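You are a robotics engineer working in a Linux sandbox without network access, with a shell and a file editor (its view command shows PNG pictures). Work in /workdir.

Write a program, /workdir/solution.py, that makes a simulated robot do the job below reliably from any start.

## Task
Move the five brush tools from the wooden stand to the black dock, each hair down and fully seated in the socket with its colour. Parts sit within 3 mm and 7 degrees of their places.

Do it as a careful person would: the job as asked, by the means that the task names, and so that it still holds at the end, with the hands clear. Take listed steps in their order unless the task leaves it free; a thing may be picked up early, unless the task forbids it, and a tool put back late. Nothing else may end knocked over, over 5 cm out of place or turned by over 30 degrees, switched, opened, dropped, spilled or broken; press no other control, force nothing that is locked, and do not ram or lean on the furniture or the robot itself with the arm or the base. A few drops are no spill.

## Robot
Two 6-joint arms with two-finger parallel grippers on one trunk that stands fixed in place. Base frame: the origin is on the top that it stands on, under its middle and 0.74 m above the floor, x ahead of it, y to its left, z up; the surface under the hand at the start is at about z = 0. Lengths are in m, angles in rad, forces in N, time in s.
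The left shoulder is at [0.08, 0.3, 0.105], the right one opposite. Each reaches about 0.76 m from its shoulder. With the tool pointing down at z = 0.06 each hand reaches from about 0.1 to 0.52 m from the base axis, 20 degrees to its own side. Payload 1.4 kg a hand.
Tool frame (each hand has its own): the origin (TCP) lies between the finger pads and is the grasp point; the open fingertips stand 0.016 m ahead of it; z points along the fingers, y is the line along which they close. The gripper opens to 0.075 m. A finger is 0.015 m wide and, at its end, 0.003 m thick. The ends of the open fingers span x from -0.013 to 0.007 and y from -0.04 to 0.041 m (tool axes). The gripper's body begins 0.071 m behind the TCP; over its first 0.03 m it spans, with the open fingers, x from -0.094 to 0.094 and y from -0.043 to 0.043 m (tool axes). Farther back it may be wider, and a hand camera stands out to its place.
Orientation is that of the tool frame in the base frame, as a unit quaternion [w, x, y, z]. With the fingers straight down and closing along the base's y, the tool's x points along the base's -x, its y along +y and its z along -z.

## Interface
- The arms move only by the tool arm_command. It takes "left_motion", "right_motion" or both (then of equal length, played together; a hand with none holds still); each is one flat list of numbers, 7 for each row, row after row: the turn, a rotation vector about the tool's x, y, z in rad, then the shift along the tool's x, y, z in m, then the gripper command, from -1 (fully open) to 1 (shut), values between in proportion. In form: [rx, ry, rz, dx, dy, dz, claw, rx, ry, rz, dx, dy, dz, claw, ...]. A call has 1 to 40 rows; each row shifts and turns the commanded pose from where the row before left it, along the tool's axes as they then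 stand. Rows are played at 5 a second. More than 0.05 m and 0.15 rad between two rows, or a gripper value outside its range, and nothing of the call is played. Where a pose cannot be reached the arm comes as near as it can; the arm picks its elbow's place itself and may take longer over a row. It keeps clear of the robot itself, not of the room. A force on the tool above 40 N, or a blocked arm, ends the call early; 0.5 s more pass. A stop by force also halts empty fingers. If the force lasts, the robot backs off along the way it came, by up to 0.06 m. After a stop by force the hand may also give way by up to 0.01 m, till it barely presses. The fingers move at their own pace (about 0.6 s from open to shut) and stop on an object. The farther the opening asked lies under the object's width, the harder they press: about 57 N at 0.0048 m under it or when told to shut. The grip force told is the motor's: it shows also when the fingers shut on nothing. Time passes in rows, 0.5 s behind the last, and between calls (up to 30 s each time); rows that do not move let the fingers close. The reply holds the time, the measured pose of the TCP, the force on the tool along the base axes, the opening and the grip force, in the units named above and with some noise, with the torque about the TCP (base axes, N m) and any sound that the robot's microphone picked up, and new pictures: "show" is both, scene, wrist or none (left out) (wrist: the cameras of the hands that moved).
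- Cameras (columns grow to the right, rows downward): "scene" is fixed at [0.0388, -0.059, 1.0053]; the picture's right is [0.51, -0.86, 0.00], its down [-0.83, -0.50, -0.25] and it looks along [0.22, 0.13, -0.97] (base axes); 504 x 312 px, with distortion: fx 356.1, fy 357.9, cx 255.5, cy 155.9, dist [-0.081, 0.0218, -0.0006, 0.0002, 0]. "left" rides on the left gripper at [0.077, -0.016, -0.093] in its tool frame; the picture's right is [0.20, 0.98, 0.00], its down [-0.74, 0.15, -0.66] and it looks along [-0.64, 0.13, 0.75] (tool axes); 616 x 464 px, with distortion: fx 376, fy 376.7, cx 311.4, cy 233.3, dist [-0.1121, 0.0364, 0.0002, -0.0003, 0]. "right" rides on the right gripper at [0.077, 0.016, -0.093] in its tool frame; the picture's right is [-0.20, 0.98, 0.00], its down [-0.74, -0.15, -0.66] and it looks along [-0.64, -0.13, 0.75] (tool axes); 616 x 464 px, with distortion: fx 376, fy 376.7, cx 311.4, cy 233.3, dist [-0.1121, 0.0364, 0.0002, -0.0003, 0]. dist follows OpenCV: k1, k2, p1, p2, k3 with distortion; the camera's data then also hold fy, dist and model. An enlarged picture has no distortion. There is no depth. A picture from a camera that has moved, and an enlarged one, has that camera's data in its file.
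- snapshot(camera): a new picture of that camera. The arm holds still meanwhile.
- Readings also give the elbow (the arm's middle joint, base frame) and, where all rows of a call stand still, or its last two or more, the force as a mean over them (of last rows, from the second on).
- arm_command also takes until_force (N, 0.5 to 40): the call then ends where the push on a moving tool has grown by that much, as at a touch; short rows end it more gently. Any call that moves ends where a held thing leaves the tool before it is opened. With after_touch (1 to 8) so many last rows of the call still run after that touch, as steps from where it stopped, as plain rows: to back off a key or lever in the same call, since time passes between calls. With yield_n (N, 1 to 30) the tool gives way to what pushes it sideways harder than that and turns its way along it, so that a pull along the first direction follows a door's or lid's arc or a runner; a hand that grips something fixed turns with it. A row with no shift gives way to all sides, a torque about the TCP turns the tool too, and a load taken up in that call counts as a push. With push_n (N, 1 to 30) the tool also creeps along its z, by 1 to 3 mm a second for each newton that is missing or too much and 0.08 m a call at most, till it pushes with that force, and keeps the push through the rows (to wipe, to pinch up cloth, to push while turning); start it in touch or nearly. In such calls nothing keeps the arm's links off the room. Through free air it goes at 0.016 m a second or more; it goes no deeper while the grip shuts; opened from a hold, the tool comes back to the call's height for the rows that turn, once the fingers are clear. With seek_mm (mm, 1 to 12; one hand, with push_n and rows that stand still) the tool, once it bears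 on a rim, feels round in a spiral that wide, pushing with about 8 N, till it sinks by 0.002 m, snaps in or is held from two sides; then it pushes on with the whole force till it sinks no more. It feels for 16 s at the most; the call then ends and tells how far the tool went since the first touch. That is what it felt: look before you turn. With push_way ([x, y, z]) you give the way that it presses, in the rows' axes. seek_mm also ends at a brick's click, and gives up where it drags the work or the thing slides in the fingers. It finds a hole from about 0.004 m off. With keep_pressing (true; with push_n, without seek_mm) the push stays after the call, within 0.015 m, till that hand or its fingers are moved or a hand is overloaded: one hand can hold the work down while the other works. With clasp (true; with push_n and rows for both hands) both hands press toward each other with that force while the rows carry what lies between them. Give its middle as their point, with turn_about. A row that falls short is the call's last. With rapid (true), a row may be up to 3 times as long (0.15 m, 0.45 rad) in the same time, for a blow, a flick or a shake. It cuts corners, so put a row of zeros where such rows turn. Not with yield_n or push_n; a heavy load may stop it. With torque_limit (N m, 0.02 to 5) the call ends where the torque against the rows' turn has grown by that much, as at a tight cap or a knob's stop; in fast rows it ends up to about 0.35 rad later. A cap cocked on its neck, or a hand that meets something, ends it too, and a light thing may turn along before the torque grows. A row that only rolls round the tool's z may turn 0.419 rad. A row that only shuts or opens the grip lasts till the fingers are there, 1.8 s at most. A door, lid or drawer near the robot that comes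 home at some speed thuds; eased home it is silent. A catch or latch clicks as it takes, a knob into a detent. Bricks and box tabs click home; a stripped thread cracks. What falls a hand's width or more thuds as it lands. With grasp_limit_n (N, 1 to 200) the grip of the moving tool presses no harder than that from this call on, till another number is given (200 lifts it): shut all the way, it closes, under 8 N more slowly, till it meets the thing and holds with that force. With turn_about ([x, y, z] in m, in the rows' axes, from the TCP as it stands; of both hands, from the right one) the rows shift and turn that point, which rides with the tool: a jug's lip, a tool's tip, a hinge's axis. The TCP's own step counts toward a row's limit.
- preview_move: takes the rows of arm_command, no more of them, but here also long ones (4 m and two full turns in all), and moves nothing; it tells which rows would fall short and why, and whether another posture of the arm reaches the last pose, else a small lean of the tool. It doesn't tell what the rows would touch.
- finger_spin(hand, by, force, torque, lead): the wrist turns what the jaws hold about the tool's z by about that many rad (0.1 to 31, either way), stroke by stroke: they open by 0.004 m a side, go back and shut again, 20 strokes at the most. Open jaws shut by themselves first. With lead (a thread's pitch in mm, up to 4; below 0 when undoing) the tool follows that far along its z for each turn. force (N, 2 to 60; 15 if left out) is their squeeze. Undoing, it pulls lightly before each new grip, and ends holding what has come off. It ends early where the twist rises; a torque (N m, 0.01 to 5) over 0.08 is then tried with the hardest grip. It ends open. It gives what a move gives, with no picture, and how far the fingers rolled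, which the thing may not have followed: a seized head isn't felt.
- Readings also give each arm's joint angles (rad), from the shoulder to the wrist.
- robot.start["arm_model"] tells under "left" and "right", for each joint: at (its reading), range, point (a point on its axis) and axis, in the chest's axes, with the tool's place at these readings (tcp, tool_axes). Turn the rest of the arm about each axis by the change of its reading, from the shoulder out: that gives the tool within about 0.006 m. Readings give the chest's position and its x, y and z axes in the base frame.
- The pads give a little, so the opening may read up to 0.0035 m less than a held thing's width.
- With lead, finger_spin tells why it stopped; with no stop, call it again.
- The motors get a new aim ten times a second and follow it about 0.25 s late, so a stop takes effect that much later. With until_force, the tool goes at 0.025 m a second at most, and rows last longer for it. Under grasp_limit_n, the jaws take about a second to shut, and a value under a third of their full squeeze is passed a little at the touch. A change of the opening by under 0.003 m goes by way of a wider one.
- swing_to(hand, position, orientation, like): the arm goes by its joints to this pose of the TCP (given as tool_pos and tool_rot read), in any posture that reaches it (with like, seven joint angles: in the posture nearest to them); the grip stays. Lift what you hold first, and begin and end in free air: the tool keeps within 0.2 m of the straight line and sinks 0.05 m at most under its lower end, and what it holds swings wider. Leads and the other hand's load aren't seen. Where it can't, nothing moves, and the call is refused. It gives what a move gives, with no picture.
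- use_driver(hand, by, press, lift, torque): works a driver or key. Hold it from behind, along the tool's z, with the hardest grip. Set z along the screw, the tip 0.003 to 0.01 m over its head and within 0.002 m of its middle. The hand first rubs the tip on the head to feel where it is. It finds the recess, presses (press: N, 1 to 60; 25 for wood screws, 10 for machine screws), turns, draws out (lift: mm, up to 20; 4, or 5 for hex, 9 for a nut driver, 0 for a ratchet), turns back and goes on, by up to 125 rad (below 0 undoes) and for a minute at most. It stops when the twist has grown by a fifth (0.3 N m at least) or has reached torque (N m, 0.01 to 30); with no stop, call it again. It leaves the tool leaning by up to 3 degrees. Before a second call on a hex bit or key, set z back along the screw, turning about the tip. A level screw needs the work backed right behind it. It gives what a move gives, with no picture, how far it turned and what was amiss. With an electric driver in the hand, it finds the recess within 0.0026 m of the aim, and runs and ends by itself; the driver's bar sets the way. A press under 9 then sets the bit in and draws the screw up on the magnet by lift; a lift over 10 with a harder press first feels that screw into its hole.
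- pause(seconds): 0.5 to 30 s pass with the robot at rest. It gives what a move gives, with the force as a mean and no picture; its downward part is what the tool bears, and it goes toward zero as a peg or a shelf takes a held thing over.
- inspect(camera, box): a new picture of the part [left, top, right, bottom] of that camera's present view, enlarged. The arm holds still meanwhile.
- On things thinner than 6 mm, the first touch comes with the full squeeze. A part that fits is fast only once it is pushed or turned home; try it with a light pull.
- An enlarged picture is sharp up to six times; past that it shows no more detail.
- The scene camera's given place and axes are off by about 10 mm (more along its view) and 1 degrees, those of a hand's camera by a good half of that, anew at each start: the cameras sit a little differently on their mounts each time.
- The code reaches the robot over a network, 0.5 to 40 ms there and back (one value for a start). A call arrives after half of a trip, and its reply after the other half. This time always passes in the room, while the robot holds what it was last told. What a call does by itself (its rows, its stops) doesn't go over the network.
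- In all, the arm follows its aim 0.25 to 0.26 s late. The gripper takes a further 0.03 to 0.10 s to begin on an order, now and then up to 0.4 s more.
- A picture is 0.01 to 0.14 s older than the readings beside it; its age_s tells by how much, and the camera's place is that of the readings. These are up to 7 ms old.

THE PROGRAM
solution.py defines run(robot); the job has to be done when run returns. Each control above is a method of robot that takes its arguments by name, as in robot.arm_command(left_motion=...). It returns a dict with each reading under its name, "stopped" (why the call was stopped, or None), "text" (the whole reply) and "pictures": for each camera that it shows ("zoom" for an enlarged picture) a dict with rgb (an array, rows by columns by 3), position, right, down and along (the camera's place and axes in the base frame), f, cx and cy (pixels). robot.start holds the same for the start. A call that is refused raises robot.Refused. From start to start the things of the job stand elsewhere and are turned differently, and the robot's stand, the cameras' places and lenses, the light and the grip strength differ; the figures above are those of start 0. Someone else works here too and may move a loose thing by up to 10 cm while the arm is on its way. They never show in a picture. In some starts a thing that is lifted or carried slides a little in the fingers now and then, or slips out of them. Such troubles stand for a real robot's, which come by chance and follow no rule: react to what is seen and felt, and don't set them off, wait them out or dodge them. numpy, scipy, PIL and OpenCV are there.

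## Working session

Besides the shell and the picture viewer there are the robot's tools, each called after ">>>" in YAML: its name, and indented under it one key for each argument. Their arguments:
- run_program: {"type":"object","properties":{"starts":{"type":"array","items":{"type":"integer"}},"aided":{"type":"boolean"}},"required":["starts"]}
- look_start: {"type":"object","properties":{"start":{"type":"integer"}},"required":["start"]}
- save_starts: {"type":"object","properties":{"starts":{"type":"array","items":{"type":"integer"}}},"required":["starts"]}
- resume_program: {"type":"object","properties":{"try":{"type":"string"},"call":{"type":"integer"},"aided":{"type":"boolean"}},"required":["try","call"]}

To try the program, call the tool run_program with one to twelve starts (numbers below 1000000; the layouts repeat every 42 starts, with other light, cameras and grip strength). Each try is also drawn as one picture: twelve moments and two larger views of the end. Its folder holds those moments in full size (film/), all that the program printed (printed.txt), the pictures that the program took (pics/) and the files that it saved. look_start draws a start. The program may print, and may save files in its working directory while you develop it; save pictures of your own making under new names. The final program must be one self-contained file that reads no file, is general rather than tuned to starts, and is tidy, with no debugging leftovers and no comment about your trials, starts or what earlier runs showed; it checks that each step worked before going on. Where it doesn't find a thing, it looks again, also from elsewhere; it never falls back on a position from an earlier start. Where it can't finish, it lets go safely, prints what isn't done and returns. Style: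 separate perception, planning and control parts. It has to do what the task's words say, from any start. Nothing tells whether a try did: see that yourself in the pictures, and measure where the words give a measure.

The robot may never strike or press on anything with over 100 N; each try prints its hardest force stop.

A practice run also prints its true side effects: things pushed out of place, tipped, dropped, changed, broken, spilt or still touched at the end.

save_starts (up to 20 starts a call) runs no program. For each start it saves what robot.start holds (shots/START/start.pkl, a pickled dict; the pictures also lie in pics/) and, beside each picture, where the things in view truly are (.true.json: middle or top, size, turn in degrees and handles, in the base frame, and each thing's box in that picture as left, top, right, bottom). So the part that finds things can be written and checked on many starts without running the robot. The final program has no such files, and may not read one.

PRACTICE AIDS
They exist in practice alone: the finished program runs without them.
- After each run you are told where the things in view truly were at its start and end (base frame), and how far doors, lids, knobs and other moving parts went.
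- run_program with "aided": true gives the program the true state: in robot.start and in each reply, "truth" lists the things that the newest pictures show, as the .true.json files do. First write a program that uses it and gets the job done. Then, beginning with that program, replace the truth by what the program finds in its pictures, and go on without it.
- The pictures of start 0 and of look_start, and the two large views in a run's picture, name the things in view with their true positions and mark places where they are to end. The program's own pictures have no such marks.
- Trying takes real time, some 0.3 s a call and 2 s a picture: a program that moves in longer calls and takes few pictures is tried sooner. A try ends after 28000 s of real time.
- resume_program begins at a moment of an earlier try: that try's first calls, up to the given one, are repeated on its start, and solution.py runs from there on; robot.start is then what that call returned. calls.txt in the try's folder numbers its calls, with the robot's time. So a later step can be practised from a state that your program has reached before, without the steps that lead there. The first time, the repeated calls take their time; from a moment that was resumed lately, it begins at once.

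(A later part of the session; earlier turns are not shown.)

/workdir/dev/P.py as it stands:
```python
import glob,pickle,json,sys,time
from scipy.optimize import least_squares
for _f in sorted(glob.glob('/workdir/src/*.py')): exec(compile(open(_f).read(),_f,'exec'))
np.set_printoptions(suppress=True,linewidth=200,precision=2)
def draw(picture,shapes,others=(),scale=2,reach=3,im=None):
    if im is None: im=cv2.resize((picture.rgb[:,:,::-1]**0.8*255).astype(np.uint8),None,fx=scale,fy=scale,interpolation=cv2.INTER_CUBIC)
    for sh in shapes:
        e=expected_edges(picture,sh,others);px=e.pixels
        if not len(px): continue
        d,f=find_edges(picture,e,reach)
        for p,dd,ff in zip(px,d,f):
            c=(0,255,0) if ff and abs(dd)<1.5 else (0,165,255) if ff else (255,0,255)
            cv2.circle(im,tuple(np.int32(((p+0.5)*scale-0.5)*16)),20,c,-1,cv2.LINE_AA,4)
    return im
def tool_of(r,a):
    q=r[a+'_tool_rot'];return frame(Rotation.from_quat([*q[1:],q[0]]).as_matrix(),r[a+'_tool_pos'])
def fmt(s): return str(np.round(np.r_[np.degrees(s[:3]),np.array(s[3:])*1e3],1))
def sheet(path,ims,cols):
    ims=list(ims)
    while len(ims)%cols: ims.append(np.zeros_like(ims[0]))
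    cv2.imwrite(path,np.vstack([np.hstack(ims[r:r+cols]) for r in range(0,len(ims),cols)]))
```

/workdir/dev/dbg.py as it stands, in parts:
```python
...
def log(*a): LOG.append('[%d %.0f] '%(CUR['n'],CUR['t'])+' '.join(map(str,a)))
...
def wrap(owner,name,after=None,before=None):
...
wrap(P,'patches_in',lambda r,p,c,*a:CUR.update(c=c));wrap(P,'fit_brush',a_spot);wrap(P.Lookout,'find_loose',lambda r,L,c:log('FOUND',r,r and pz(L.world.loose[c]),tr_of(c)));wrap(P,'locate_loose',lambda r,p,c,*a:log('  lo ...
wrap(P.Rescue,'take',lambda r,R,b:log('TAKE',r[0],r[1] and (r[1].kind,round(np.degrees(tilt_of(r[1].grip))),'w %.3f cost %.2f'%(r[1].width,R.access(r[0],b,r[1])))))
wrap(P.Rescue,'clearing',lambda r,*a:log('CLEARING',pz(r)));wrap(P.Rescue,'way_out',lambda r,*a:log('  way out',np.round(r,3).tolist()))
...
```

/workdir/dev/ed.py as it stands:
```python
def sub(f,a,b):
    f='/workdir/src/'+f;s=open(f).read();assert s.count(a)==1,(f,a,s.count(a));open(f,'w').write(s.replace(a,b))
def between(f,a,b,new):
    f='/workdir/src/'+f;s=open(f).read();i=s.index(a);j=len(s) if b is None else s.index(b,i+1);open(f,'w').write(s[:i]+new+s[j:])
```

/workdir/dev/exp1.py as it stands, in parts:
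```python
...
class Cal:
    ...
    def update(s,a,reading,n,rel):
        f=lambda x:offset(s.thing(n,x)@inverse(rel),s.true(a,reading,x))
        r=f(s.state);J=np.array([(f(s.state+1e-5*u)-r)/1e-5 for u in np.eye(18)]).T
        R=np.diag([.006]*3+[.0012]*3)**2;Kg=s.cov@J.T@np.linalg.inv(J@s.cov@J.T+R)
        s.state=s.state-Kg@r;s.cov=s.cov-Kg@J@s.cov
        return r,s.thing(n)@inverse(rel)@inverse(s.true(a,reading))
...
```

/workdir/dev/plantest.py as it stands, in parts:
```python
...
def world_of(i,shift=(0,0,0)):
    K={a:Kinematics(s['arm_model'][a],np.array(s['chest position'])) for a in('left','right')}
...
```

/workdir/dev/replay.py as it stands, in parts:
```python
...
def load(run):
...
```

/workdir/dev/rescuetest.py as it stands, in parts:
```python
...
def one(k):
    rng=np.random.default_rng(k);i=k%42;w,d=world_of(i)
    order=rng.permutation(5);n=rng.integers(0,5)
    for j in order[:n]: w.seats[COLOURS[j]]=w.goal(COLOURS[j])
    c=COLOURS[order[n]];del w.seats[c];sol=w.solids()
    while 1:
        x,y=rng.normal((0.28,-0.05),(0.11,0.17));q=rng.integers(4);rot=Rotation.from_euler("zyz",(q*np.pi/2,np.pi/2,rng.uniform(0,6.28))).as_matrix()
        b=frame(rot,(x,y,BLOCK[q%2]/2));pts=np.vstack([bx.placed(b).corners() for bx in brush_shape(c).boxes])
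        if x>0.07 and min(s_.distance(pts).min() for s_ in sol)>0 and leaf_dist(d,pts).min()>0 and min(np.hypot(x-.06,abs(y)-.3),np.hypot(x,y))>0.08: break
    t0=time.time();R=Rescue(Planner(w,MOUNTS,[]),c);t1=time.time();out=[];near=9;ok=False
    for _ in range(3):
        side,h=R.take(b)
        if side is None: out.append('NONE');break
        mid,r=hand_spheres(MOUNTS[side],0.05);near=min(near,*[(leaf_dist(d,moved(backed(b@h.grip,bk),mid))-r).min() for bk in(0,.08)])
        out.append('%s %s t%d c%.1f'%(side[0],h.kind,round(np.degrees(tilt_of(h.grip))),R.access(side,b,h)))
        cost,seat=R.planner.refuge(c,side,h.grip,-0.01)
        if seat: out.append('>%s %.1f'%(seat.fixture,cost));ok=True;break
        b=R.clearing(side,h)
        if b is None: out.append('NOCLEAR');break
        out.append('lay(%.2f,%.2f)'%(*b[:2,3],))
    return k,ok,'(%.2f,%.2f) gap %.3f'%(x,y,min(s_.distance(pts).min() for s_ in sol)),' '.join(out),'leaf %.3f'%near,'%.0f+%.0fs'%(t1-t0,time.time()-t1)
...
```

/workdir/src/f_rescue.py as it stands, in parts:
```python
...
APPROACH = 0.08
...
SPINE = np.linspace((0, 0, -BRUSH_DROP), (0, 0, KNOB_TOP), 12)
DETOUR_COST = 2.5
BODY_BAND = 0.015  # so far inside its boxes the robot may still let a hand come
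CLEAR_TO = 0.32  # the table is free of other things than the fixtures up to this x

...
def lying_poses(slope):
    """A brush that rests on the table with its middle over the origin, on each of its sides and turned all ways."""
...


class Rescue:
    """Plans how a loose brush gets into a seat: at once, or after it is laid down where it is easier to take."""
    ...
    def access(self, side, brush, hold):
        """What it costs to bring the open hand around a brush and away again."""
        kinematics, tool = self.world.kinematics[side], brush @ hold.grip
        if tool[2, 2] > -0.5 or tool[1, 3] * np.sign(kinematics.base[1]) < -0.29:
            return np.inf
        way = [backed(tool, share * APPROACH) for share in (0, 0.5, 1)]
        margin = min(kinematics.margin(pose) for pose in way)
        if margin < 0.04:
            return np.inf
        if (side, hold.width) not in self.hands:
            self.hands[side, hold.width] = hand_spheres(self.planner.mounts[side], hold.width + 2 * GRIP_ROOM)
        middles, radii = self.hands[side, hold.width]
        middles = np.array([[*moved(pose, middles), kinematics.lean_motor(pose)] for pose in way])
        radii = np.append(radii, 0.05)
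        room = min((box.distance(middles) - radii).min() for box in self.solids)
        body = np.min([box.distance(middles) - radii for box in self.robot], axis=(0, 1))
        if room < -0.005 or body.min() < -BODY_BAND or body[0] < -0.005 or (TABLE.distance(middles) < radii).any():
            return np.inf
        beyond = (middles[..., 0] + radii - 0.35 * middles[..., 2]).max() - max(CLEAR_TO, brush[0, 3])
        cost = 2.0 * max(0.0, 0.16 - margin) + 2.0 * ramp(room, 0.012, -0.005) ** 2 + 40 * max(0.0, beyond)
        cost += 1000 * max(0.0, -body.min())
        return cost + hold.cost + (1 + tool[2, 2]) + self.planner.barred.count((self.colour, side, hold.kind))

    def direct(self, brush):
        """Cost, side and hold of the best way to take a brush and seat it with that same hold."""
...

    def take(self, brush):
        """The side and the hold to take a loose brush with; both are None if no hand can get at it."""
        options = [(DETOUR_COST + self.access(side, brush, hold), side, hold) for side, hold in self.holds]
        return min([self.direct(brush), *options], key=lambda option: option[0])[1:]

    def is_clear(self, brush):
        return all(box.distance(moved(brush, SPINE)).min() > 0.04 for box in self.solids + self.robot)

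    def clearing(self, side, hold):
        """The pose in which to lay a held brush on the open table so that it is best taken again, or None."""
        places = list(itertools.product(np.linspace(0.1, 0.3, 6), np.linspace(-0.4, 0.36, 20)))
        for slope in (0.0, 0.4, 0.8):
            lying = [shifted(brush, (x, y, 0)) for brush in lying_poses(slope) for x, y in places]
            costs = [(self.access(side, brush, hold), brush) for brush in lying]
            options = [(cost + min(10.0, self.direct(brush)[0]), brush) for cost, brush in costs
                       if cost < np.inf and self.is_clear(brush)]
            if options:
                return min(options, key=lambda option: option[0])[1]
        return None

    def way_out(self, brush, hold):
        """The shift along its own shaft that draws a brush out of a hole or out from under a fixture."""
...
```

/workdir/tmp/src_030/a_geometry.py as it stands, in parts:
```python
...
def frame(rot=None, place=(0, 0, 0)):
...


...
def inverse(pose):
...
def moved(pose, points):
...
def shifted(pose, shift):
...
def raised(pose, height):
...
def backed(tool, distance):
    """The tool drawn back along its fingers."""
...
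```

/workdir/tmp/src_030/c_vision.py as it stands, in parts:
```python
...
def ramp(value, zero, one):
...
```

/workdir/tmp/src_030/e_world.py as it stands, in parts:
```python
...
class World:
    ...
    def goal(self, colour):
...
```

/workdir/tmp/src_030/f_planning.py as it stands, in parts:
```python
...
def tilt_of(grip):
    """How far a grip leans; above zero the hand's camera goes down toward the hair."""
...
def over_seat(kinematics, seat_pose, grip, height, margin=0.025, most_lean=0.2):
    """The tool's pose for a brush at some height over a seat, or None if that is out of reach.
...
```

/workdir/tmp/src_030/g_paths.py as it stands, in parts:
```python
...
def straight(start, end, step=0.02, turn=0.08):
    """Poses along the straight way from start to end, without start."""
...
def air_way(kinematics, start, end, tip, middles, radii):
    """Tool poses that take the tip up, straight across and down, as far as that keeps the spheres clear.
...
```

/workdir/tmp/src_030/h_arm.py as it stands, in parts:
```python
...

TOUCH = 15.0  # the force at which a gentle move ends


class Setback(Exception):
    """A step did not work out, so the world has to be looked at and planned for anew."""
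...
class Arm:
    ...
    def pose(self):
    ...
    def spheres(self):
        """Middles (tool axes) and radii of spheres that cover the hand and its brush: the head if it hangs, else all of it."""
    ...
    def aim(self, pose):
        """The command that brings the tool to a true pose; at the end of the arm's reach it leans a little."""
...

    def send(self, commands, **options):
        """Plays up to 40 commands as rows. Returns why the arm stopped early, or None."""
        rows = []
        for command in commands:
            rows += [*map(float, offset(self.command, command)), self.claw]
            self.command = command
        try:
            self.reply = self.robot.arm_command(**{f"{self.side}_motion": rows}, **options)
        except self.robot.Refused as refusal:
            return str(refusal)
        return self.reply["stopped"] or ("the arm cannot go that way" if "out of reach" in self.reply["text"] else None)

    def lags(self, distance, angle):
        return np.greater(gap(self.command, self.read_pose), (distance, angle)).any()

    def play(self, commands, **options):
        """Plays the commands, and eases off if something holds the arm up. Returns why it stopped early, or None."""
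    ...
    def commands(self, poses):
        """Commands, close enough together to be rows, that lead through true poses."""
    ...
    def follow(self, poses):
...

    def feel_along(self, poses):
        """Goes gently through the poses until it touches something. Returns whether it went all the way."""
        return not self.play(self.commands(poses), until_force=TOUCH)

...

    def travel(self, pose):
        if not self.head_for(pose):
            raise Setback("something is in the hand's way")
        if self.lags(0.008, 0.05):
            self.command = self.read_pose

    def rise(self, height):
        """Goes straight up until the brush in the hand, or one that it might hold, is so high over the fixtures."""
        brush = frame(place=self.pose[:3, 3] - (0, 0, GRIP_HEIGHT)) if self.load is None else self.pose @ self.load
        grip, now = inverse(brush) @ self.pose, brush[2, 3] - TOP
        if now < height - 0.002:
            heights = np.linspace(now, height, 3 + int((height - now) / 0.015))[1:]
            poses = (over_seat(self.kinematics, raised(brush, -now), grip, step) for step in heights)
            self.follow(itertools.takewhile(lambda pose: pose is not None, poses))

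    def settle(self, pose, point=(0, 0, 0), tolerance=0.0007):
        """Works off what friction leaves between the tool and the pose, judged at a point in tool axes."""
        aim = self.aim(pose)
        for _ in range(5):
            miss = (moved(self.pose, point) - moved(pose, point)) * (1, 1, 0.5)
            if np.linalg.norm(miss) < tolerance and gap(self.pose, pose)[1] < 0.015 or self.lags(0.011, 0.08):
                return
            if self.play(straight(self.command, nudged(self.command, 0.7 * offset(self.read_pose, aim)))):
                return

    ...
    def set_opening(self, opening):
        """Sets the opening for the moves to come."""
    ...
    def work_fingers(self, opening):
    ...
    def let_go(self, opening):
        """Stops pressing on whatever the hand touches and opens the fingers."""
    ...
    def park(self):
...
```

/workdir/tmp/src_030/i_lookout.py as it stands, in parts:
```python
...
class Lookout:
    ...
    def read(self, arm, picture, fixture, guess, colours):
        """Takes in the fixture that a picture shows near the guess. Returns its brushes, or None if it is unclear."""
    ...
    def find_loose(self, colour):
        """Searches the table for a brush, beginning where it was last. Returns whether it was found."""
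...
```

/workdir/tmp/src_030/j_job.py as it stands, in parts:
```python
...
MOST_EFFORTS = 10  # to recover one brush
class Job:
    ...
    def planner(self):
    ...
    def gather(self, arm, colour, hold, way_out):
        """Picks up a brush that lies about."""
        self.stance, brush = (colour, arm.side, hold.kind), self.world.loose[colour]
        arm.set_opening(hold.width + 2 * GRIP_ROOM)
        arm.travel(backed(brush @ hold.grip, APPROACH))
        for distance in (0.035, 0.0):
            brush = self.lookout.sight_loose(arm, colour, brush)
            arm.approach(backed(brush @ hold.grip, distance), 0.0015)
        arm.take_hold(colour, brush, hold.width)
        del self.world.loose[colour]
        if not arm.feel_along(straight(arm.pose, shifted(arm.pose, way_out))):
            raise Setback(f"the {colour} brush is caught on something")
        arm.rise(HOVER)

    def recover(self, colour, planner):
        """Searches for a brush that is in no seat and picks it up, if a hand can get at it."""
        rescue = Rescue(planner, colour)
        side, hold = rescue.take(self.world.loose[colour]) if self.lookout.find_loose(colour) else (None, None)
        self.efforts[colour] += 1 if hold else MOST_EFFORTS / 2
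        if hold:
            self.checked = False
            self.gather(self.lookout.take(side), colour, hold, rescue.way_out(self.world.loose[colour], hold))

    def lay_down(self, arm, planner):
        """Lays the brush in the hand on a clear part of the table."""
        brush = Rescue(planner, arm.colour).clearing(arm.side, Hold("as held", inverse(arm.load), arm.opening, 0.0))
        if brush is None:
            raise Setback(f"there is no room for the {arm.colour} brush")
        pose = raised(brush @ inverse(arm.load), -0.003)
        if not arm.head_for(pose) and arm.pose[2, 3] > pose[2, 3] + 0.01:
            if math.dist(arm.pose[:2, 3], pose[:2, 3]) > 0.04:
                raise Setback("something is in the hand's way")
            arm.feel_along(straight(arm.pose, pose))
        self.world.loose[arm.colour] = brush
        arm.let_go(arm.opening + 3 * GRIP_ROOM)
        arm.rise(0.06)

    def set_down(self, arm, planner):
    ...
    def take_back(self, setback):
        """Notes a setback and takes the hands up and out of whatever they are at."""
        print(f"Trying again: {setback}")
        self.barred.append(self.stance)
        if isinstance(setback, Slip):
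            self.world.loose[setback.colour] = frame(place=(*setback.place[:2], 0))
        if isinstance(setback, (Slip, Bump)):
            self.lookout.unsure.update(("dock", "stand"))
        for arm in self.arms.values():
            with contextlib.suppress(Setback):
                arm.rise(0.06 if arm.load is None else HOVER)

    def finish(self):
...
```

```bash
cd /workdir/dev && export OMP_NUM_THREADS=1 OPENBLAS_NUM_THREADS=1 && cat > /tmp/e.py <<'EOF'
from ed import *
between('h_arm.py','    def send(self','    def lags(','''    def motion(self, commands):
        """The argument that makes rows of up to 40 commands."""
        steps = map(offset, [self.command, *commands], commands)
        return {f"{self.side}_motion": [float(value) for step in steps for value in (*step, self.claw)]}

    def send(self, commands, **options):
        """Plays up to 40 commands. Returns why the arm stopped early, or None."""
        try:
            self.reply = self.robot.arm_command(**self.motion(commands), **options)
        except self.robot.Refused as refusal:
            return str(refusal)
        self.command = commands[-1]
        return self.reply["stopped"] or ("the arm cannot go that way" if "out of reach" in self.reply["text"] else None)

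''')
between('h_arm.py','    def feel_along(','    def travel(','''    def feel_along(self, poses, force=TOUCH):
        """Goes gently through the poses until it touches something. Returns whether it went all the way."""
        return not self.play(self.commands(poses), until_force=force)

    def way_to(self, pose):
        """Poses that lead to a pose over all things."""
        start, self.correction = self.pose, np.eye(4)
        self.aim(pose)
        return air_way(self.kinematics, start, pose, self.tip, *self.spheres())

    def can_come(self, pose, distance):
        """Whether the robot would let the hand come up to a pose along its fingers, from that far away."""
        try:
            way = self.way_to(backed(pose, distance)) + [backed(pose, distance / 2), backed(pose, -0.002)]
            return "fall short" not in self.robot.preview_move(**self.motion([self.aim(step) for step in way]))["text"]
        except (Setback, self.robot.Refused):
            return False

    def head_for(self, pose):
        """Goes to the pose by a way over all things, gently where that comes low. Returns whether nothing was touched."""
        way, (middles, radii) = self.way_to(pose), self.spheres()
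        lowest = [min(moved(step, self.tip)[2], (moved(step, middles)[:, 2] - radii).min()) for step in way]
        high = next((index for index, height in enumerate(lowest) if height < TOP + 0.008), len(way))
        self.follow(way[:high])
        return self.feel_along(way[high:])

''')
between('h_arm.py','    def rise(','    def settle(','''    def way_up(self, height):
        """Poses that lead straight up until the brush in the hand, or one that it might hold, is so high over the fixtures."""
        brush = frame(place=self.pose[:3, 3] - (0, 0, GRIP_HEIGHT)) if self.load is None else self.pose @ self.load
        grip, now = inverse(brush) @ self.pose, brush[2, 3] - TOP
        heights = np.linspace(now, height, 3 + int((height - now) / 0.015))[1:] if now < height - 0.002 else ()
        poses = (over_seat(self.kinematics, raised(brush, -now), grip, step) for step in heights)
        return list(itertools.takewhile(lambda pose: pose is not None, poses))

    def rise(self, height):
        self.follow(self.way_up(height))

    def retreat(self):
        """Goes gently up and out of whatever the hand is at; where that way is barred, back along its fingers first."""
        height = 0.06 if self.load is None else HOVER
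        if not self.feel_along(self.way_up(height), TUG):
            self.feel_along(straight(self.pose, backed(self.pose, 0.05)), TUG)
            self.feel_along(self.way_up(height), TUG)

''')
sub('h_arm.py','''TOUCH = 15.0  # the force at which a gentle move ends
''','''TOUCH = 15.0  # the force at which a gentle move ends
TUG = 30.0  # the same when the hand draws back
''')
sub('j_job.py','''                arm.rise(0.06 if arm.load is None else HOVER)
''','''                arm.retreat()
''')
sub('j_job.py','''        if not arm.feel_along(straight(arm.pose, shifted(arm.pose, way_out))):
            raise Setback(f"the {colour} brush is caught on something")
        arm.rise(HOVER)
''','''        if not arm.feel_along(straight(arm.pose, shifted(arm.pose, way_out)), TUG):
            raise Setback(f"the {colour} brush is caught on something")
        arm.retreat()
''')
sub('j_job.py','''        arm.let_go(arm.opening + 3 * GRIP_ROOM)
        arm.rise(0.06)
''','''        arm.let_go(arm.opening + 3 * GRIP_ROOM)
        arm.retreat()
''')
between('j_job.py','    def recover(','    def lay_down(','''    def recover(self, colour, planner):
        """Searches for a brush that is in no seat and picks it up, if a hand can get at it."""
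        self.efforts[colour] += 1
        if self.lookout.find_loose(colour):
            rescue, brush = Rescue(planner, colour), self.world.loose[colour]
            for side, hold in rescue.choices(brush):
                arm = self.lookout.take(side)
                arm.set_opening(hold.width + 2 * GRIP_ROOM)
                if arm.can_come(brush @ hold.grip, APPROACH):
                    self.checked = False
                    self.gather(arm, colour, hold, rescue.way_out(brush, hold))
                    return
        self.efforts[colour] += MOST_EFFORTS / 2

''')
sub('j_job.py','''        arm.set_opening(hold.width + 2 * GRIP_ROOM)
        arm.travel(backed(brush @ hold.grip, APPROACH))
''','''        arm.travel(backed(brush @ hold.grip, APPROACH))
''')
between('f_rescue.py','    def take(','    def is_clear(','''    def choices(self, brush):
        """The sides and holds to take a loose brush with, best first."""
        options = [(DETOUR_COST + self.access(side, brush, hold), side, hold) for side, hold in self.holds]
        options = sorted([self.direct(brush), *options], key=lambda option: option[0])[:MOST_CHOICES]
        return [(side, hold) for cost, side, hold in options if cost < np.inf]

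''')
sub('f_rescue.py','''DETOUR_COST = 2.5
''','''DETOUR_COST = 2.5
MOST_CHOICES = 60
''')
sub('f_rescue.py','tool[2, 2] > -0.5 or tool[1, 3] * np.sign(kinematics.base[1]) < -0.29','tool[2, 2] > -0.3')
sub('f_rescue.py','''        cost += 1000 * max(0.0, -body.min())
''','''        cost += 400 * max(0.0, -body.min()) + 20 * max(0.0, tool[2, 2] + 0.5)
''')
sub('f_rescue.py','''        for slope in (0.0, 0.4, 0.8):
            lying = [shifted(brush, (x, y, 0)) for brush in lying_poses(slope) for x, y in places]
''','''        for height, slope in itertools.product((0.003, 0.01, 0.04), (0.0, 0.4, 0.8)):
            lying = [shifted(brush, (x, y, height)) for brush in lying_poses(slope) for x, y in places]
''')
sub('j_job.py','pose = raised(brush @ inverse(arm.load), -0.003)','pose = raised(brush @ inverse(arm.load), -0.006)')
EOF
python - < /tmp/e.py; grep -n "def access" -A26 ../src/f_rescue.py; grep -n "TAKE\|CLEARING" ../runs/031_start32/dbg.txt | head -3; sed -n '/^\[\(17[0-7]\) /p' ../runs/031_start32/dbg.txt | head -24| cut -c1-200
```

```text
49:    def access(self, side, brush, hold):
50-        """What it costs to bring the open hand around a brush and away again."""
51-        kinematics, tool = self.world.kinematics[side], brush @ hold.grip
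52-        if tool[2, 2] > -0.3:
53-            return np.inf
54-        way = [backed(tool, share * APPROACH) for share in (0, 0.5, 1)]
55-        margin = min(kinematics.margin(pose) for pose in way)
56-        if margin < 0.04:
57-            return np.inf
58-        if (side, hold.width) not in self.hands:
59-            self.hands[side, hold.width] = hand_spheres(self.planner.mounts[side], hold.width + 2 * GRIP_ROOM)
60-        middles, radii = self.hands[side, hold.width]
61-        middles = np.array([[*moved(pose, middles), kinematics.lean_motor(pose)] for pose in way])
62-        radii = np.append(radii, 0.05)
63-        room = min((box.distance(middles) - radii).min() for box in self.solids)
64-        body = np.min([box.distance(middles) - radii for box in self.robot], axis=(0, 1))
65-        if room < -0.005 or body.min() < -BODY_BAND or body[0] < -0.005 or (TABLE.distance(middles) < radii).any():
66-            return np.inf
67-        beyond = (middles[..., 0] + radii - 0.35 * middles[..., 2]).max() - max(CLEAR_TO, brush[0, 3])
68-        cost = 2.0 * max(0.0, 0.16 - margin) + 2.0 * ramp(room, 0.012, -0.005) ** 2 + 40 * max(0.0, beyond)
69-        cost += 400 * max(0.0, -body.min()) + 20 * max(0.0, tool[2, 2] + 0.5)
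70-        return cost + hold.cost + (1 + tool[2, 2]) + self.planner.barred.count((self.colour, side, hold.kind))
71-
72-    def direct(self, brush):
73-        """Cost, side and hold of the best way to take a brush and seat it with that same hold."""
74-        options = [(np.inf, None, None)]
75-        for index, (side, hold) in enumerate(self.seating):
71:[26 50] TAKE_BACK
312:[151 466] TAKE_BACK
382:[167 507] TAKE right ('ferrule', -110, 'w 0.007 cost 2.16')
[170 525]     play r 3 z 0.0853 lag [-0.1  0.2  0.2  2.6  0.4 -0.3] [-1.0, 0.1, -0.3] 0.019 {'until_force': 15.0}
[170 525] SIGHT_LOOSE red
[171 525]   fixture 0.83 15 [ 0.2 -3.1  0.   2.1  0.1  3.7]
[171 525]   loose [0.2676, -0.0473, 0.0141] [([0.272, -0.045, 0.014], 90, 92.0)]
[172 528]     play r 3 z 0.0477 lag [ 0.1 -0.  -0.4  0.8 -0.8 -1.4] [0.6, 1.1, 0.9] 0.019 {'until_force': 15.0}
[172 528]   settled [ 0.7 -0.8 -1.5] 0.4
[172 528] SIGHT_LOOSE red
[173 528]   fixture 0.65 20 [-0.1  1.7  0.  -1.1  0.1 -1.8]
[173 528]   loose [0.2658, -0.0487, 0.0143] [([0.272, -0.045, 0.014], 90, 92.0)]
[174 530] STOPPED stopped in row 2 (right hand): the force on the tool changed by as much as was asked; the commanded pose now lies on the row's line, as far along as the tool got
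[174 530]     play r 2 z 0.0227 lag [0. 0. 0. 0. 0. 0.] [0.7, 0.3, 0.8] 0.0187 {'until_force': 15.0}
[175 532]     play r 3 z 0.0230 lag [ 0.3 -0.3  0.2  0.5  0.1  0.5] [0.4, 0.6, -0.4] 0.0057 
[176 533]     play r 1 z 0.0240 lag [ 0.4 -0.4 -0.1 -0.2 -0.3  1.1] [0.4, 1.7, -0.1] 0.0057 {'until_force': 15.0}
[177 535]     play r 11 z 0.1665 lag [ 0.3 -0.3  0.3  0.9 -1.  -0.1] [0.1, -0.4, -1.4] 0.0057 
[177 535] SET_DOWN
[177 535] REFUGE (inf, None)
[177 535] LAY_DOWN
[177 535] CLEARING False
[177 535] SETBACK in lay_down : there is no room for the red brush
[177 535] TAKE_BACK
[177 535] SET_DOWN
[177 535] REFUGE (inf, None)
[177 535] LAY_DOWN
[177 535] CLEARING False
```

```bash
cd /workdir/dev && export OMP_NUM_THREADS=1 OPENBLAS_NUM_THREADS=1 && cat > /tmp/e.py <<'EOF'
from ed import *
between('f_rescue.py','        beyond = (middles','    def direct(','''        beyond = (middles[..., 0] + radii - 0.35 * middles[..., 2]).max() - max(CLEAR_TO, brush[0, 3])
        across = -tool[1, 3] * np.sign(kinematics.base[1])
        excesses = np.maximum((0.16 - margin, beyond, -body.min(), tool[2, 2] + 0.5, across - 0.28), 0)
        cost = excesses @ (2, 40, 400, 20, 100) + 2.0 * ramp(room, 0.012, -0.005) ** 2
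        return cost + hold.cost + (1 + tool[2, 2]) + self.planner.barred.count((self.colour, side, hold.kind))

''')
sub('../dev/dbg.py',"wrap(P.Rescue,'take',lambda r,R,b:log('TAKE',r[0],r[1] and (r[1].kind,round(np.degrees(tilt_of(r[1].grip))),'w %.3f cost %.2f'%(r[1].width,R.access(r[0],b,r[1])))))","wrap(P.Rescue,'choices',lambda r,R,b:(CUR.update(R=R),r or log('TAKE None')));wrap(P.Job,'gather',before=lambda J,arm,c,h,w:log('TAKE',arm.side,(h.kind,round(np.degrees(tilt_of(h.grip))),'w %.3f cost %.2f'%(h.width,CUR['R'].access(arm.side,J.world.loose[c],h)))));wrap(P.Arm,'can_come',lambda r,*a:r or log('  refused',REC[-1][2].get('text','')[:150]))")
EOF
python - < /tmp/e.py; sed -i 's/side,h=R.take(b)/side,h=(R.choices(b)+[(None,None)])[0]/' rescuetest.py; cat > exp_body3.py <<'EOF'
"""Practice only: which near-base brushes get a hold that the preview allows."""
from plantest import *
def run(robot):
    job=Job(robot);w,d=world_of(19);w.kinematics=job.world.kinematics
    for c in COLOURS: w.seats[c]=w.goal(c)
    del w.seats['blue'];job.world=w;out=[]
    for arm in job.arms.values(): arm.park()
    R=Rescue(job.planner(),'blue');pv=robot.preview_move;texts=[]
    class Rob:
        Refused=robot.Refused
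        def preview_move(s,**k):
            try: r=pv(**k)
            except robot.Refused as e: texts.append('REF '+str(e));raise
            texts.append(r['text']);return r
    for arm in job.arms.values(): arm.robot=Rob()
    for b,_ in pickle.load(open('/workdir/tmp/nearbase.pkl','rb')):
        res=[]
        for side,h in R.choices(b):
            arm=job.arms[side];arm.set_opening(h.width+2*GRIP_ROOM);n=len(texts);ok=arm.can_come(b@h.grip,APPROACH)
            res.append((ok,side,h.kind,R.access(side,b,h),texts[-1] if len(texts)>n else 'aim'))
            if ok: break
        out.append((b,res))
    pickle.dump(out,open('body.pkl','wb'))
EOF
printf "import sys\nsys.path.insert(0,'/workdir/dev')\nfrom exp_body3 import run\n" > ../solution.py
```

```text
(no output)
```

>>> run_program:
  starts: [19]
  aided: true

```text
start 19: the program ran to its end; ended at 26 s after 180 calls; force stops 0; side effects: none; picture: runs/032_start19/film.png
truly, at the start (base frame, m): yellow brush tool middle [0.187, 0.181, 0.071], turned -28.0 degrees; blue brush tool middle [0.181, 0.052, 0.071], turned -113.0 degrees; red brush tool middle [0.221, 0.114, 0.071], turned 17.0 degrees; white brush tool middle [0.147, 0.119, 0.071], turned -83.0 degrees; green brush tool middle [0.255, 0.047, 0.071], turned -3.0 degrees; leaflet middle [0.515, -0.18, 0.133], turned -92.0 degrees; drying stand middle [0.193, 0.1, 0.041], turned -63.0 degrees
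truly, at the end (base frame, m): yellow brush tool middle [0.187, 0.181, 0.071], turned -28.0 degrees; blue brush tool middle [0.181, 0.052, 0.071], turned -113.0 degrees; red brush tool middle [0.221, 0.114, 0.071], turned 17.0 degrees; white brush tool middle [0.147, 0.119, 0.071], turned -83.0 degrees; green brush tool middle [0.255, 0.047, 0.071], turned -3.0 degrees; drying stand middle [0.193, 0.1, 0.041], turned -63.0 degrees; leaflet middle [0.515, -0.18, 0.133], turned -92.0 degrees
```

```bash
cd /workdir/dev && cat > t37.py <<'EOF'
from P import *
import re,collections
out=pickle.load(open('/workdir/runs/032_start19/body.pkl','rb'));n=0
for b,res in out:
    ok=bool(res) and res[-1][0];n+=ok
    if len(res)!=1 or not ok: print(moved(b,(0,0,-.011))[:2].round(3),round(np.degrees(np.arctan2(b[1,2],b[0,2]))),len(res),res and (res[-1][:3],round(res[-1][3],1)),dict(collections.Counter(r[1][0]+' '+re.sub(r'.*would meet |; short.*','',r[4])[:40] for r in res[:len(res)-ok])))
print(n,len(out))
EOF
python t37.py
```

```text
[ 0.13 -0.28] -89 5 ((False, 'left', 'ferrule'), np.float64(5.2)) {"l the robot's body": 4, "r the robot's body": 1}
[ 0.13 -0.26] 68 2 ((True, 'left', 'shallow'), np.float64(1.4)) {"l the robot's body": 1}
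[ 0.14 -0.31] -149 1 ((False, 'right', 'ferrule'), np.float64(8.6)) {"r the robot's body": 1}
[ 0.14 -0.3 ] 29 1 ((False, 'right', 'shallow'), np.float64(8.3)) {"r the robot's body": 1}
[ 0.14 -0.23] 81 3 ((True, 'left', 'shallow'), np.float64(0.8)) {"l the robot's body": 2}
[ 0.12 -0.19] -76 2 ((True, 'left', 'ferrule'), np.float64(1.0)) {"l the robot's body": 1}
[ 0.14 -0.36] -112 13 ((True, 'right', 'shallow'), np.float64(9.4)) {"r the robot's body": 12}
[ 0.14 -0.28] 99 13 ((False, 'left', 'shallow'), np.float64(10.2)) {"l the robot's body": 10, "r the robot's body": 2, 'l the other arm': 1}
[ 0.13 -0.34] -119 1 ((False, 'right', 'ferrule'), np.float64(6.0)) {"r the robot's body": 1}
[ 0.14 -0.36] -101 19 ((True, 'right', 'deep'), np.float64(8.0)) {"r the robot's body": 18}
[ 0.14 -0.26] 91 31 ((False, 'left', 'shallow'), np.float64(9.8)) {"r the robot's body": 6, "l the robot's body": 25}
[ 0.12 -0.25] -79 0 [] {}
[ 0.14 -0.28] -107 2 ((True, 'right', 'ferrule'), np.float64(2.7)) {"r the robot's body": 1}
[ 0.14 -0.33] 67 6 ((False, 'right', 'shallow'), np.float64(8.6)) {"r the robot's body": 4, 'l the other arm': 2}
[ 0.14 -0.24] 73 3 ((True, 'left', 'shallow'), np.float64(0.9)) {"l the robot's body": 2}
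[ 0.14 -0.3 ] -145 1 ((False, 'right', 'ferrule'), np.float64(9.6)) {"r the robot's body": 1}
[ 0.14 -0.34] -104 10 ((False, 'right', 'shallow'), np.float64(8.6)) {"r the robot's body": 10}
[ 0.12 -0.34] 97 8 ((False, 'right', 'ferrule'), np.float64(9.3)) {"r the robot's body": 8}
[ 0.13 -0.41] 53 3 ((True, 'right', 'deep'), np.float64(0.8)) {"r the robot's body": 2}
[ 0.11 -0.31] 95 0 [] {}
[ 0.12 -0.33] 90 1 ((False, 'right', 'ferrule'), np.float64(4.0)) {"r the robot's body": 1}
[ 0.14 -0.24] 114 18 ((True, 'right', 'shallow'), np.float64(8.8)) {"r the robot's body": 11, "l the robot's body": 6}
[ 0.13 -0.3 ] 91 2 ((False, 'right', 'ferrule'), np.float64(6.3)) {"r the robot's body": 2}
[ 0.14 -0.26] 64 2 ((True, 'left', 'shallow'), np.float64(0.8)) {"l the robot's body": 1}
[ 0.14 -0.37] -116 15 ((True, 'right', 'ferrule'), np.float64(4.9)) {"r the robot's body": 14}
[ 0.14 -0.34] -132 2 ((False, 'right', 'ferrule'), np.float64(8.8)) {"r the robot's body": 2}
25 40
```

```bash
cd /workdir/dev && python - <<'EOF'
s=open('exp_body3.py').read()
s=s.replace("arm.set_opening(h.width+2*GRIP_ROOM);","arm.robot=robot;abs(arm.opening-h.width-0.012)>0.002 and arm.work_fingers(h.width+2*GRIP_ROOM);arm.robot=Rob();")
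open('exp_body3.py','w').write(s)
EOF
sed -i "s#'/workdir/runs/032_start19/body.pkl'#sys.argv[1]+'/body.pkl'#" t37.py
```

```text
(no output)
```

>>> run_program:
  starts: [19]
  aided: true

```text
start 19: the program ran to its end; ended at 78 s after 97 calls; force stops 0; side effects: none; picture: runs/033_start19/film.png
truly, at the start (base frame, m): yellow brush tool middle [0.187, 0.181, 0.071], turned -28.0 degrees; blue brush tool middle [0.181, 0.052, 0.071], turned -113.0 degrees; red brush tool middle [0.221, 0.114, 0.071], turned 17.0 degrees; white brush tool middle [0.147, 0.119, 0.071], turned -83.0 degrees; green brush tool middle [0.255, 0.047, 0.071], turned -3.0 degrees; leaflet middle [0.515, -0.18, 0.133], turned -92.0 degrees; drying stand middle [0.193, 0.1, 0.041], turned -63.0 degrees
truly, at the end (base frame, m): yellow brush tool middle [0.187, 0.181, 0.071], turned -28.0 degrees; blue brush tool middle [0.181, 0.052, 0.071], turned -113.0 degrees; red brush tool middle [0.221, 0.114, 0.071], turned 17.0 degrees; white brush tool middle [0.147, 0.119, 0.071], turned -83.0 degrees; green brush tool middle [0.255, 0.047, 0.071], turned -3.0 degrees; drying stand middle [0.193, 0.1, 0.041], turned -63.0 degrees; leaflet middle [0.515, -0.18, 0.133], turned -92.0 degrees
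```

```bash
cd /workdir/dev && python t37.py ../runs/033_start19 | cut -c1-110
```

```text
[ 0.14 -0.36] -112 2 ((True, 'right', 'ferrule'), np.float64(5.2)) {"r the robot's body": 1}
[ 0.14 -0.28] 99 3 ((True, 'right', 'ferrule'), np.float64(5.4)) {"l the robot's body": 2}
[ 0.12 -0.25] -79 0 [] {}
[ 0.14 -0.33] 67 3 ((True, 'right', 'ferrule'), np.float64(5.8)) {"r the robot's body": 2}
[ 0.14 -0.3 ] -145 1 ((False, 'right', 'ferrule'), np.float64(9.6)) {"r the robot's body": 1}
[ 0.14 -0.34] -104 10 ((False, 'right', 'shallow'), np.float64(8.6)) {"r the robot's body": 10}
[ 0.11 -0.31] 95 0 [] {}
[ 0.12 -0.33] 90 1 ((False, 'right', 'ferrule'), np.float64(4.0)) {"r the robot's body": 1}
[ 0.14 -0.37] -116 2 ((True, 'right', 'shallow'), np.float64(3.1)) {"r the robot's body": 1}
35 40
```

```bash
cd /workdir/dev && export OMP_NUM_THREADS=1 OPENBLAS_NUM_THREADS=1 && cat > /tmp/e.py <<'EOF'
from ed import *
sub('j_job.py','''                arm.set_opening(hold.width + 2 * GRIP_ROOM)
                if arm.can_come''','''                arm.work_fingers(hold.width + 2 * GRIP_ROOM)
                if arm.can_come''')
sub('f_rescue.py','BODY_BAND = 0.015','BODY_BAND = 0.022')
EOF
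python - < /tmp/e.py; cp solution_rescue.py ../solution.py; python rescuetest.py 0 60 > ../tmp/rt.txt; grep -v True ../tmp/rt.txt; awk '{print $(NF-1)}' ../tmp/rt.txt | sort -n | head -5 | xargs
```

```text
1 False (0.38,0.03) gap 0.034 r ferrule t-70 c1.5 lay(0.18,-0.21) r deep t-90 c0.0 lay(0.18,-0.21) r deep t-90 c0.0 lay(0.18,-0.21) leaf 0.046 2+3s
43 False (0.18,-0.39) gap 0.047 r deep t-90 c0.0 lay(0.18,-0.17) r deep t-90 c0.0 lay(0.18,-0.17) r deep t-90 c0.0 lay(0.18,-0.17) leaf 0.236 2+3s
58 60
0.002 0.007 0.011 0.016 0.021
```

>>> run_program:
  starts: [19,32,18,22,38,6,17,40]
  aided: true

```text
start 19: the program ran to its end; ended at 932 s after 396 calls; force stops 0; side effects: none; picture: runs/034_start19/film.png
truly, at the start (base frame, m): yellow brush tool middle [0.187, 0.181, 0.071], turned -28.0 degrees; blue brush tool middle [0.181, 0.052, 0.071], turned -113.0 degrees; red brush tool middle [0.221, 0.114, 0.071], turned 17.0 degrees; white brush tool middle [0.147, 0.119, 0.071], turned -83.0 degrees; green brush tool middle [0.255, 0.047, 0.071], turned -3.0 degrees; leaflet middle [0.515, -0.18, 0.133], turned -92.0 degrees; drying stand middle [0.193, 0.1, 0.041], turned -63.0 degrees
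truly, at the end (base frame, m): yellow brush tool middle [0.018, 0.06, 0.014], turned 121.0 degrees; blue brush tool middle [0.275, -0.298, 0.071], turned -91.0 degrees; red brush tool middle [0.078, -0.165, 0.018], turned 131.0 degrees; white brush tool middle [0.275, -0.356, 0.071], turned -90.0 degrees; green brush tool middle [0.275, -0.24, 0.071], turned -90.0 degrees; drying stand middle [0.193, 0.1, 0.041], turned -63.0 degrees; leaflet middle [0.515, -0.18, 0.133], turned -92.0 degrees
Trying again: the yellow brush has slipped out of the fingers
Trying again: the red brush has slipped out of the fingers
Trying again: something is in the hand's way
Trying again: something is in the hand's way
Trying again: something is in the hand's way
Trying again: something is in the hand's way
Trying again: something is in the hand's way
Trying again: something is in the hand's way
Not in the dock: red, yellow
real 794 s setbacks 8

start 32: the program ran to its end; ended at 456 s after 210 calls; force stops 0; side effects: none; picture: runs/034_start32/film.png
truly, at the start (base frame, m): yellow brush tool middle [0.203, 0.174, 0.071], turned -32.0 degrees; blue brush tool middle [0.189, 0.046, 0.071], turned -117.0 degrees; red brush tool middle [0.233, 0.105, 0.071], turned 13.0 degrees; white brush tool middle [0.159, 0.115, 0.071], turned -87.0 degrees; green brush tool middle [0.263, 0.036, 0.071], turned -7.0 degrees; leaflet middle [0.464, -0.185, 0.133], turned -77.0 degrees; drying stand middle [0.204, 0.093, 0.041], turned -67.0 degrees
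truly, at the end (base frame, m): yellow brush tool middle [0.275, -0.182, 0.071], turned -90.0 degrees; blue brush tool middle [0.275, -0.298, 0.071], turned 90.0 degrees; red brush tool middle [0.275, -0.124, 0.071], turned -90.0 degrees; white brush tool middle [0.275, -0.356, 0.071], turned 90.0 degrees; green brush tool middle [0.275, -0.24, 0.071], turned 91.0 degrees; leaflet middle [0.464, -0.185, 0.133], turned -77.0 degrees; drying stand middle [0.204, 0.093, 0.041], turned -67.0 degrees
Trying again: the red brush has slipped out of the fingers
All five brushes are seated in their sockets.
real 488 s setbacks 1

start 18: the program ran to its end; ended at 1192 s after 454 calls; force stops 0; side effects: none; picture: runs/034_start18/film.png
truly, at the start (base frame, m): yellow brush tool middle [0.302, 0.123, 0.071], turned -73.0 degrees; blue brush tool middle [0.207, 0.036, 0.071], turned -158.0 degrees; red brush tool middle [0.279, 0.052, 0.071], turned -28.0 degrees; white brush tool middle [0.23, 0.107, 0.071], turned -128.0 degrees; green brush tool middle [0.256, -0.02, 0.071], turned -48.0 degrees; leaflet middle [0.597, -0.26, 0.133], turned -88.0 degrees; drying stand middle [0.249, 0.062, 0.041], turned -108.0 degrees
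truly, at the end (base frame, m): yellow brush tool middle [0.325, -0.232, 0.071], turned -90.0 degrees; blue brush tool middle [0.325, -0.348, 0.071], turned 90.0 degrees; red brush tool middle [0.325, -0.174, 0.071], turned -89.0 degrees; white brush tool middle [0.325, -0.406, 0.071], turned 89.0 degrees; green brush tool middle [0.325, -0.29, 0.071], turned -90.0 degrees; drying stand middle [0.249, 0.062, 0.041], turned -108.0 degrees
Trying again: the yellow brush has slipped out of the fingers
Trying again: the yellow brush does not lie where it seemed to
Trying again: the red brush has slipped out of the fingers
Trying again: the red brush has slipped out of the fingers
Trying again: the red brush has slipped out of the fingers
All five brushes are seated in their sockets.
real 1025 s setbacks 5

start 22: the program ran to its end; ended at 4183 s after 1739 calls; force stops 0; side effects: none; picture: runs/034_start22/film.png
truly, at the start (base frame, m): yellow brush tool middle [0.376, 0.252, 0.071], turned -78.0 degrees; blue brush tool middle [0.273, 0.174, 0.071], turned -163.0 degrees; red brush tool middle [0.347, 0.184, 0.071], turned -33.0 degrees; white brush tool middle [0.303, 0.243, 0.071], turned -133.0 degrees; green brush tool middle [0.317, 0.115, 0.071], turned -53.0 degrees; drying stand middle [0.317, 0.196, 0.041], turned -113.0 degrees; leaflet middle [0.558, -0.161, 0.133], turned -93.0 degrees
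truly, at the end (base frame, m): yellow brush tool middle [0.325, -0.132, 0.071], turned -90.0 degrees; blue brush tool middle [0.325, -0.248, 0.071], turned 90.0 degrees; red brush tool middle [0.325, -0.074, 0.071], turned -90.0 degrees; white brush tool middle [0.325, -0.306, 0.078], turned 90.0 degrees; green brush tool middle [0.315, -0.301, 0.018], turned -58.0 degrees; drying stand middle [0.317, 0.196, 0.041], turned -113.0 degrees
Trying again: the yellow brush has slipped out of the fingers
Trying again: the green brush has slipped out of the fingers
Trying again: the dock is not where it was
Trying again: something is in the hand's way
Trying again: the green brush does not lie where it seemed to
Trying again: the green brush does not lie where it seemed to
Trying again: the arm cannot go that way
Trying again: the white brush is not where it was
Trying again: the white brush is not where it was
Trying again: the white brush is not where it was
Trying again: the dock is not where it was
Trying again: the white brush is not where it was
Trying again: the white brush is not where it was
Trying again: the stand is not where it was
Trying again: the dock is not where it was
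Not in the dock: green
real 3367 s setbacks 15

start 38: the program ran to its end; ended at 810 s after 359 calls; force stops 0; side effects: none; picture: runs/034_start38/film.png
truly, at the start (base frame, m): yellow brush tool middle [0.425, 0.236, 0.071], turned -70.0 degrees; blue brush tool middle [0.334, 0.143, 0.071], turned -155.0 degrees; red brush tool middle [0.406, 0.163, 0.071], turned -25.0 degrees; white brush tool middle [0.353, 0.215, 0.071], turned -125.0 degrees; green brush tool middle [0.387, 0.09, 0.071], turned -45.0 degrees; drying stand middle [0.375, 0.171, 0.041], turned -105.0 degrees; leaflet middle [0.634, -0.164, 0.133], turned -107.0 degrees
truly, at the end (base frame, m): yellow brush tool middle [0.325, -0.132, 0.071], turned -91.0 degrees; blue brush tool middle [0.325, -0.248, 0.071], turned -89.0 degrees; red brush tool middle [0.325, -0.074, 0.071], turned -90.0 degrees; white brush tool middle [0.325, -0.306, 0.071], turned -90.0 degrees; green brush tool middle [0.325, -0.19, 0.071], turned 90.0 degrees; drying stand middle [0.375, 0.171, 0.041], turned -105.0 degrees
Trying again: the yellow brush has slipped out of the fingers
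Trying again: the green brush has slipped out of the fingers
Trying again: the green brush has slipped out of the fingers
Trying again: the green brush has slipped out of the fingers
Trying again: the green brush has slipped out of the fingers
All five brushes are seated in their sockets.
real 767 s setbacks 5

start 6: the program ran to its end; ended at 731 s after 308 calls; force stops 0; side effects: none; picture: runs/034_start6/film.png
truly, at the start (base frame, m): yellow brush tool middle [0.214, 0.203, 0.071], turned -18.0 degrees; blue brush tool middle [0.23, 0.075, 0.071], turned -103.0 degrees; red brush tool middle [0.259, 0.143, 0.071], turned 27.0 degrees; white brush tool middle [0.185, 0.135, 0.071], turned -73.0 degrees; green brush tool middle [0.304, 0.083, 0.071], turned 7.0 degrees; drying stand middle [0.233, 0.124, 0.041], turned -53.0 degrees; leaflet middle [0.568, -0.048, 0.133], turned -83.0 degrees
truly, at the end (base frame, m): yellow brush tool middle [0.325, -0.132, 0.071], turned -90.0 degrees; blue brush tool middle [0.325, -0.248, 0.071], turned -90.0 degrees; red brush tool middle [0.325, -0.074, 0.071], turned -90.0 degrees; white brush tool middle [0.325, -0.306, 0.071], turned 90.0 degrees; green brush tool middle [0.325, -0.19, 0.071], turned 90.0 degrees; drying stand middle [0.233, 0.124, 0.041], turned -53.0 degrees
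Trying again: the red brush has slipped out of the fingers
Trying again: the green brush has slipped out of the fingers
All five brushes are seated in their sockets.
real 729 s setbacks 2

start 17: the program ran to its end; ended at 536 s after 280 calls; force stops 0; side effects: none; picture: runs/034_start17/film.png
truly, at the start (base frame, m): yellow brush tool middle [0.444, 0.204, 0.071], turned -80.0 degrees; blue brush tool middle [0.339, 0.13, 0.071], turned -165.0 degrees; red brush tool middle [0.413, 0.136, 0.071], turned -35.0 degrees; white brush tool middle [0.371, 0.197, 0.071], turned -135.0 degrees; green brush tool middle [0.381, 0.068, 0.071], turned -55.0 degrees; drying stand middle [0.384, 0.15, 0.041], turned -115.0 degrees; leaflet middle [0.666, -0.074, 0.133], turned -89.0 degrees
truly, at the end (base frame, m): yellow brush tool middle [0.325, -0.132, 0.071], turned -90.0 degrees; blue brush tool middle [0.325, -0.248, 0.071], turned 90.0 degrees; red brush tool middle [0.325, -0.074, 0.071], turned -90.0 degrees; white brush tool middle [0.325, -0.306, 0.071], turned 90.0 degrees; green brush tool middle [0.325, -0.19, 0.071], turned 90.0 degrees; drying stand middle [0.384, 0.15, 0.041], turned -115.0 degrees
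Trying again: the green brush has slipped out of the fingers
Trying again: the white brush has slipped out of the fingers
All five brushes are seated in their sockets.
real 506 s setbacks 2

start 40: the program ran to its end; ended at 1508 s after 597 calls; force stops 0; side effects: yellow tool on the floor; picture: runs/034_start40/film.png
truly, at the start (base frame, m): yellow brush tool middle [0.367, 0.222, 0.071], turned -54.0 degrees; blue brush tool middle [0.305, 0.108, 0.071], turned -139.0 degrees; red brush tool middle [0.368, 0.147, 0.071], turned -9.0 degrees; white brush tool middle [0.304, 0.183, 0.071], turned -109.0 degrees; green brush tool middle [0.369, 0.072, 0.071], turned -29.0 degrees; drying stand middle [0.336, 0.146, 0.041], turned -89.0 degrees; leaflet middle [0.635, -0.206, 0.133], turned -99.0 degrees
truly, at the end (base frame, m): red brush tool middle [0.325, -0.124, 0.071], turned 90.0 degrees; white brush tool middle [0.325, -0.356, 0.071], turned 90.0 degrees; green brush tool middle [0.325, -0.24, 0.071], turned -90.0 degrees; drying stand middle [0.336, 0.146, 0.041], turned -89.0 degrees
Trying again: the yellow brush has slipped out of the fingers
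Trying again: the yellow brush has slipped out of the fingers
Trying again: the yellow brush has slipped out of the fingers
Trying again: the arm cannot go that way
Trying again: the red brush is not where it was
Trying again: the red brush has slipped out of the fingers
Trying again: something is in the hand's way
Trying again: the blue brush has slipped out of the fingers
Not in the dock: yellow
real 1239 s setbacks 8
```

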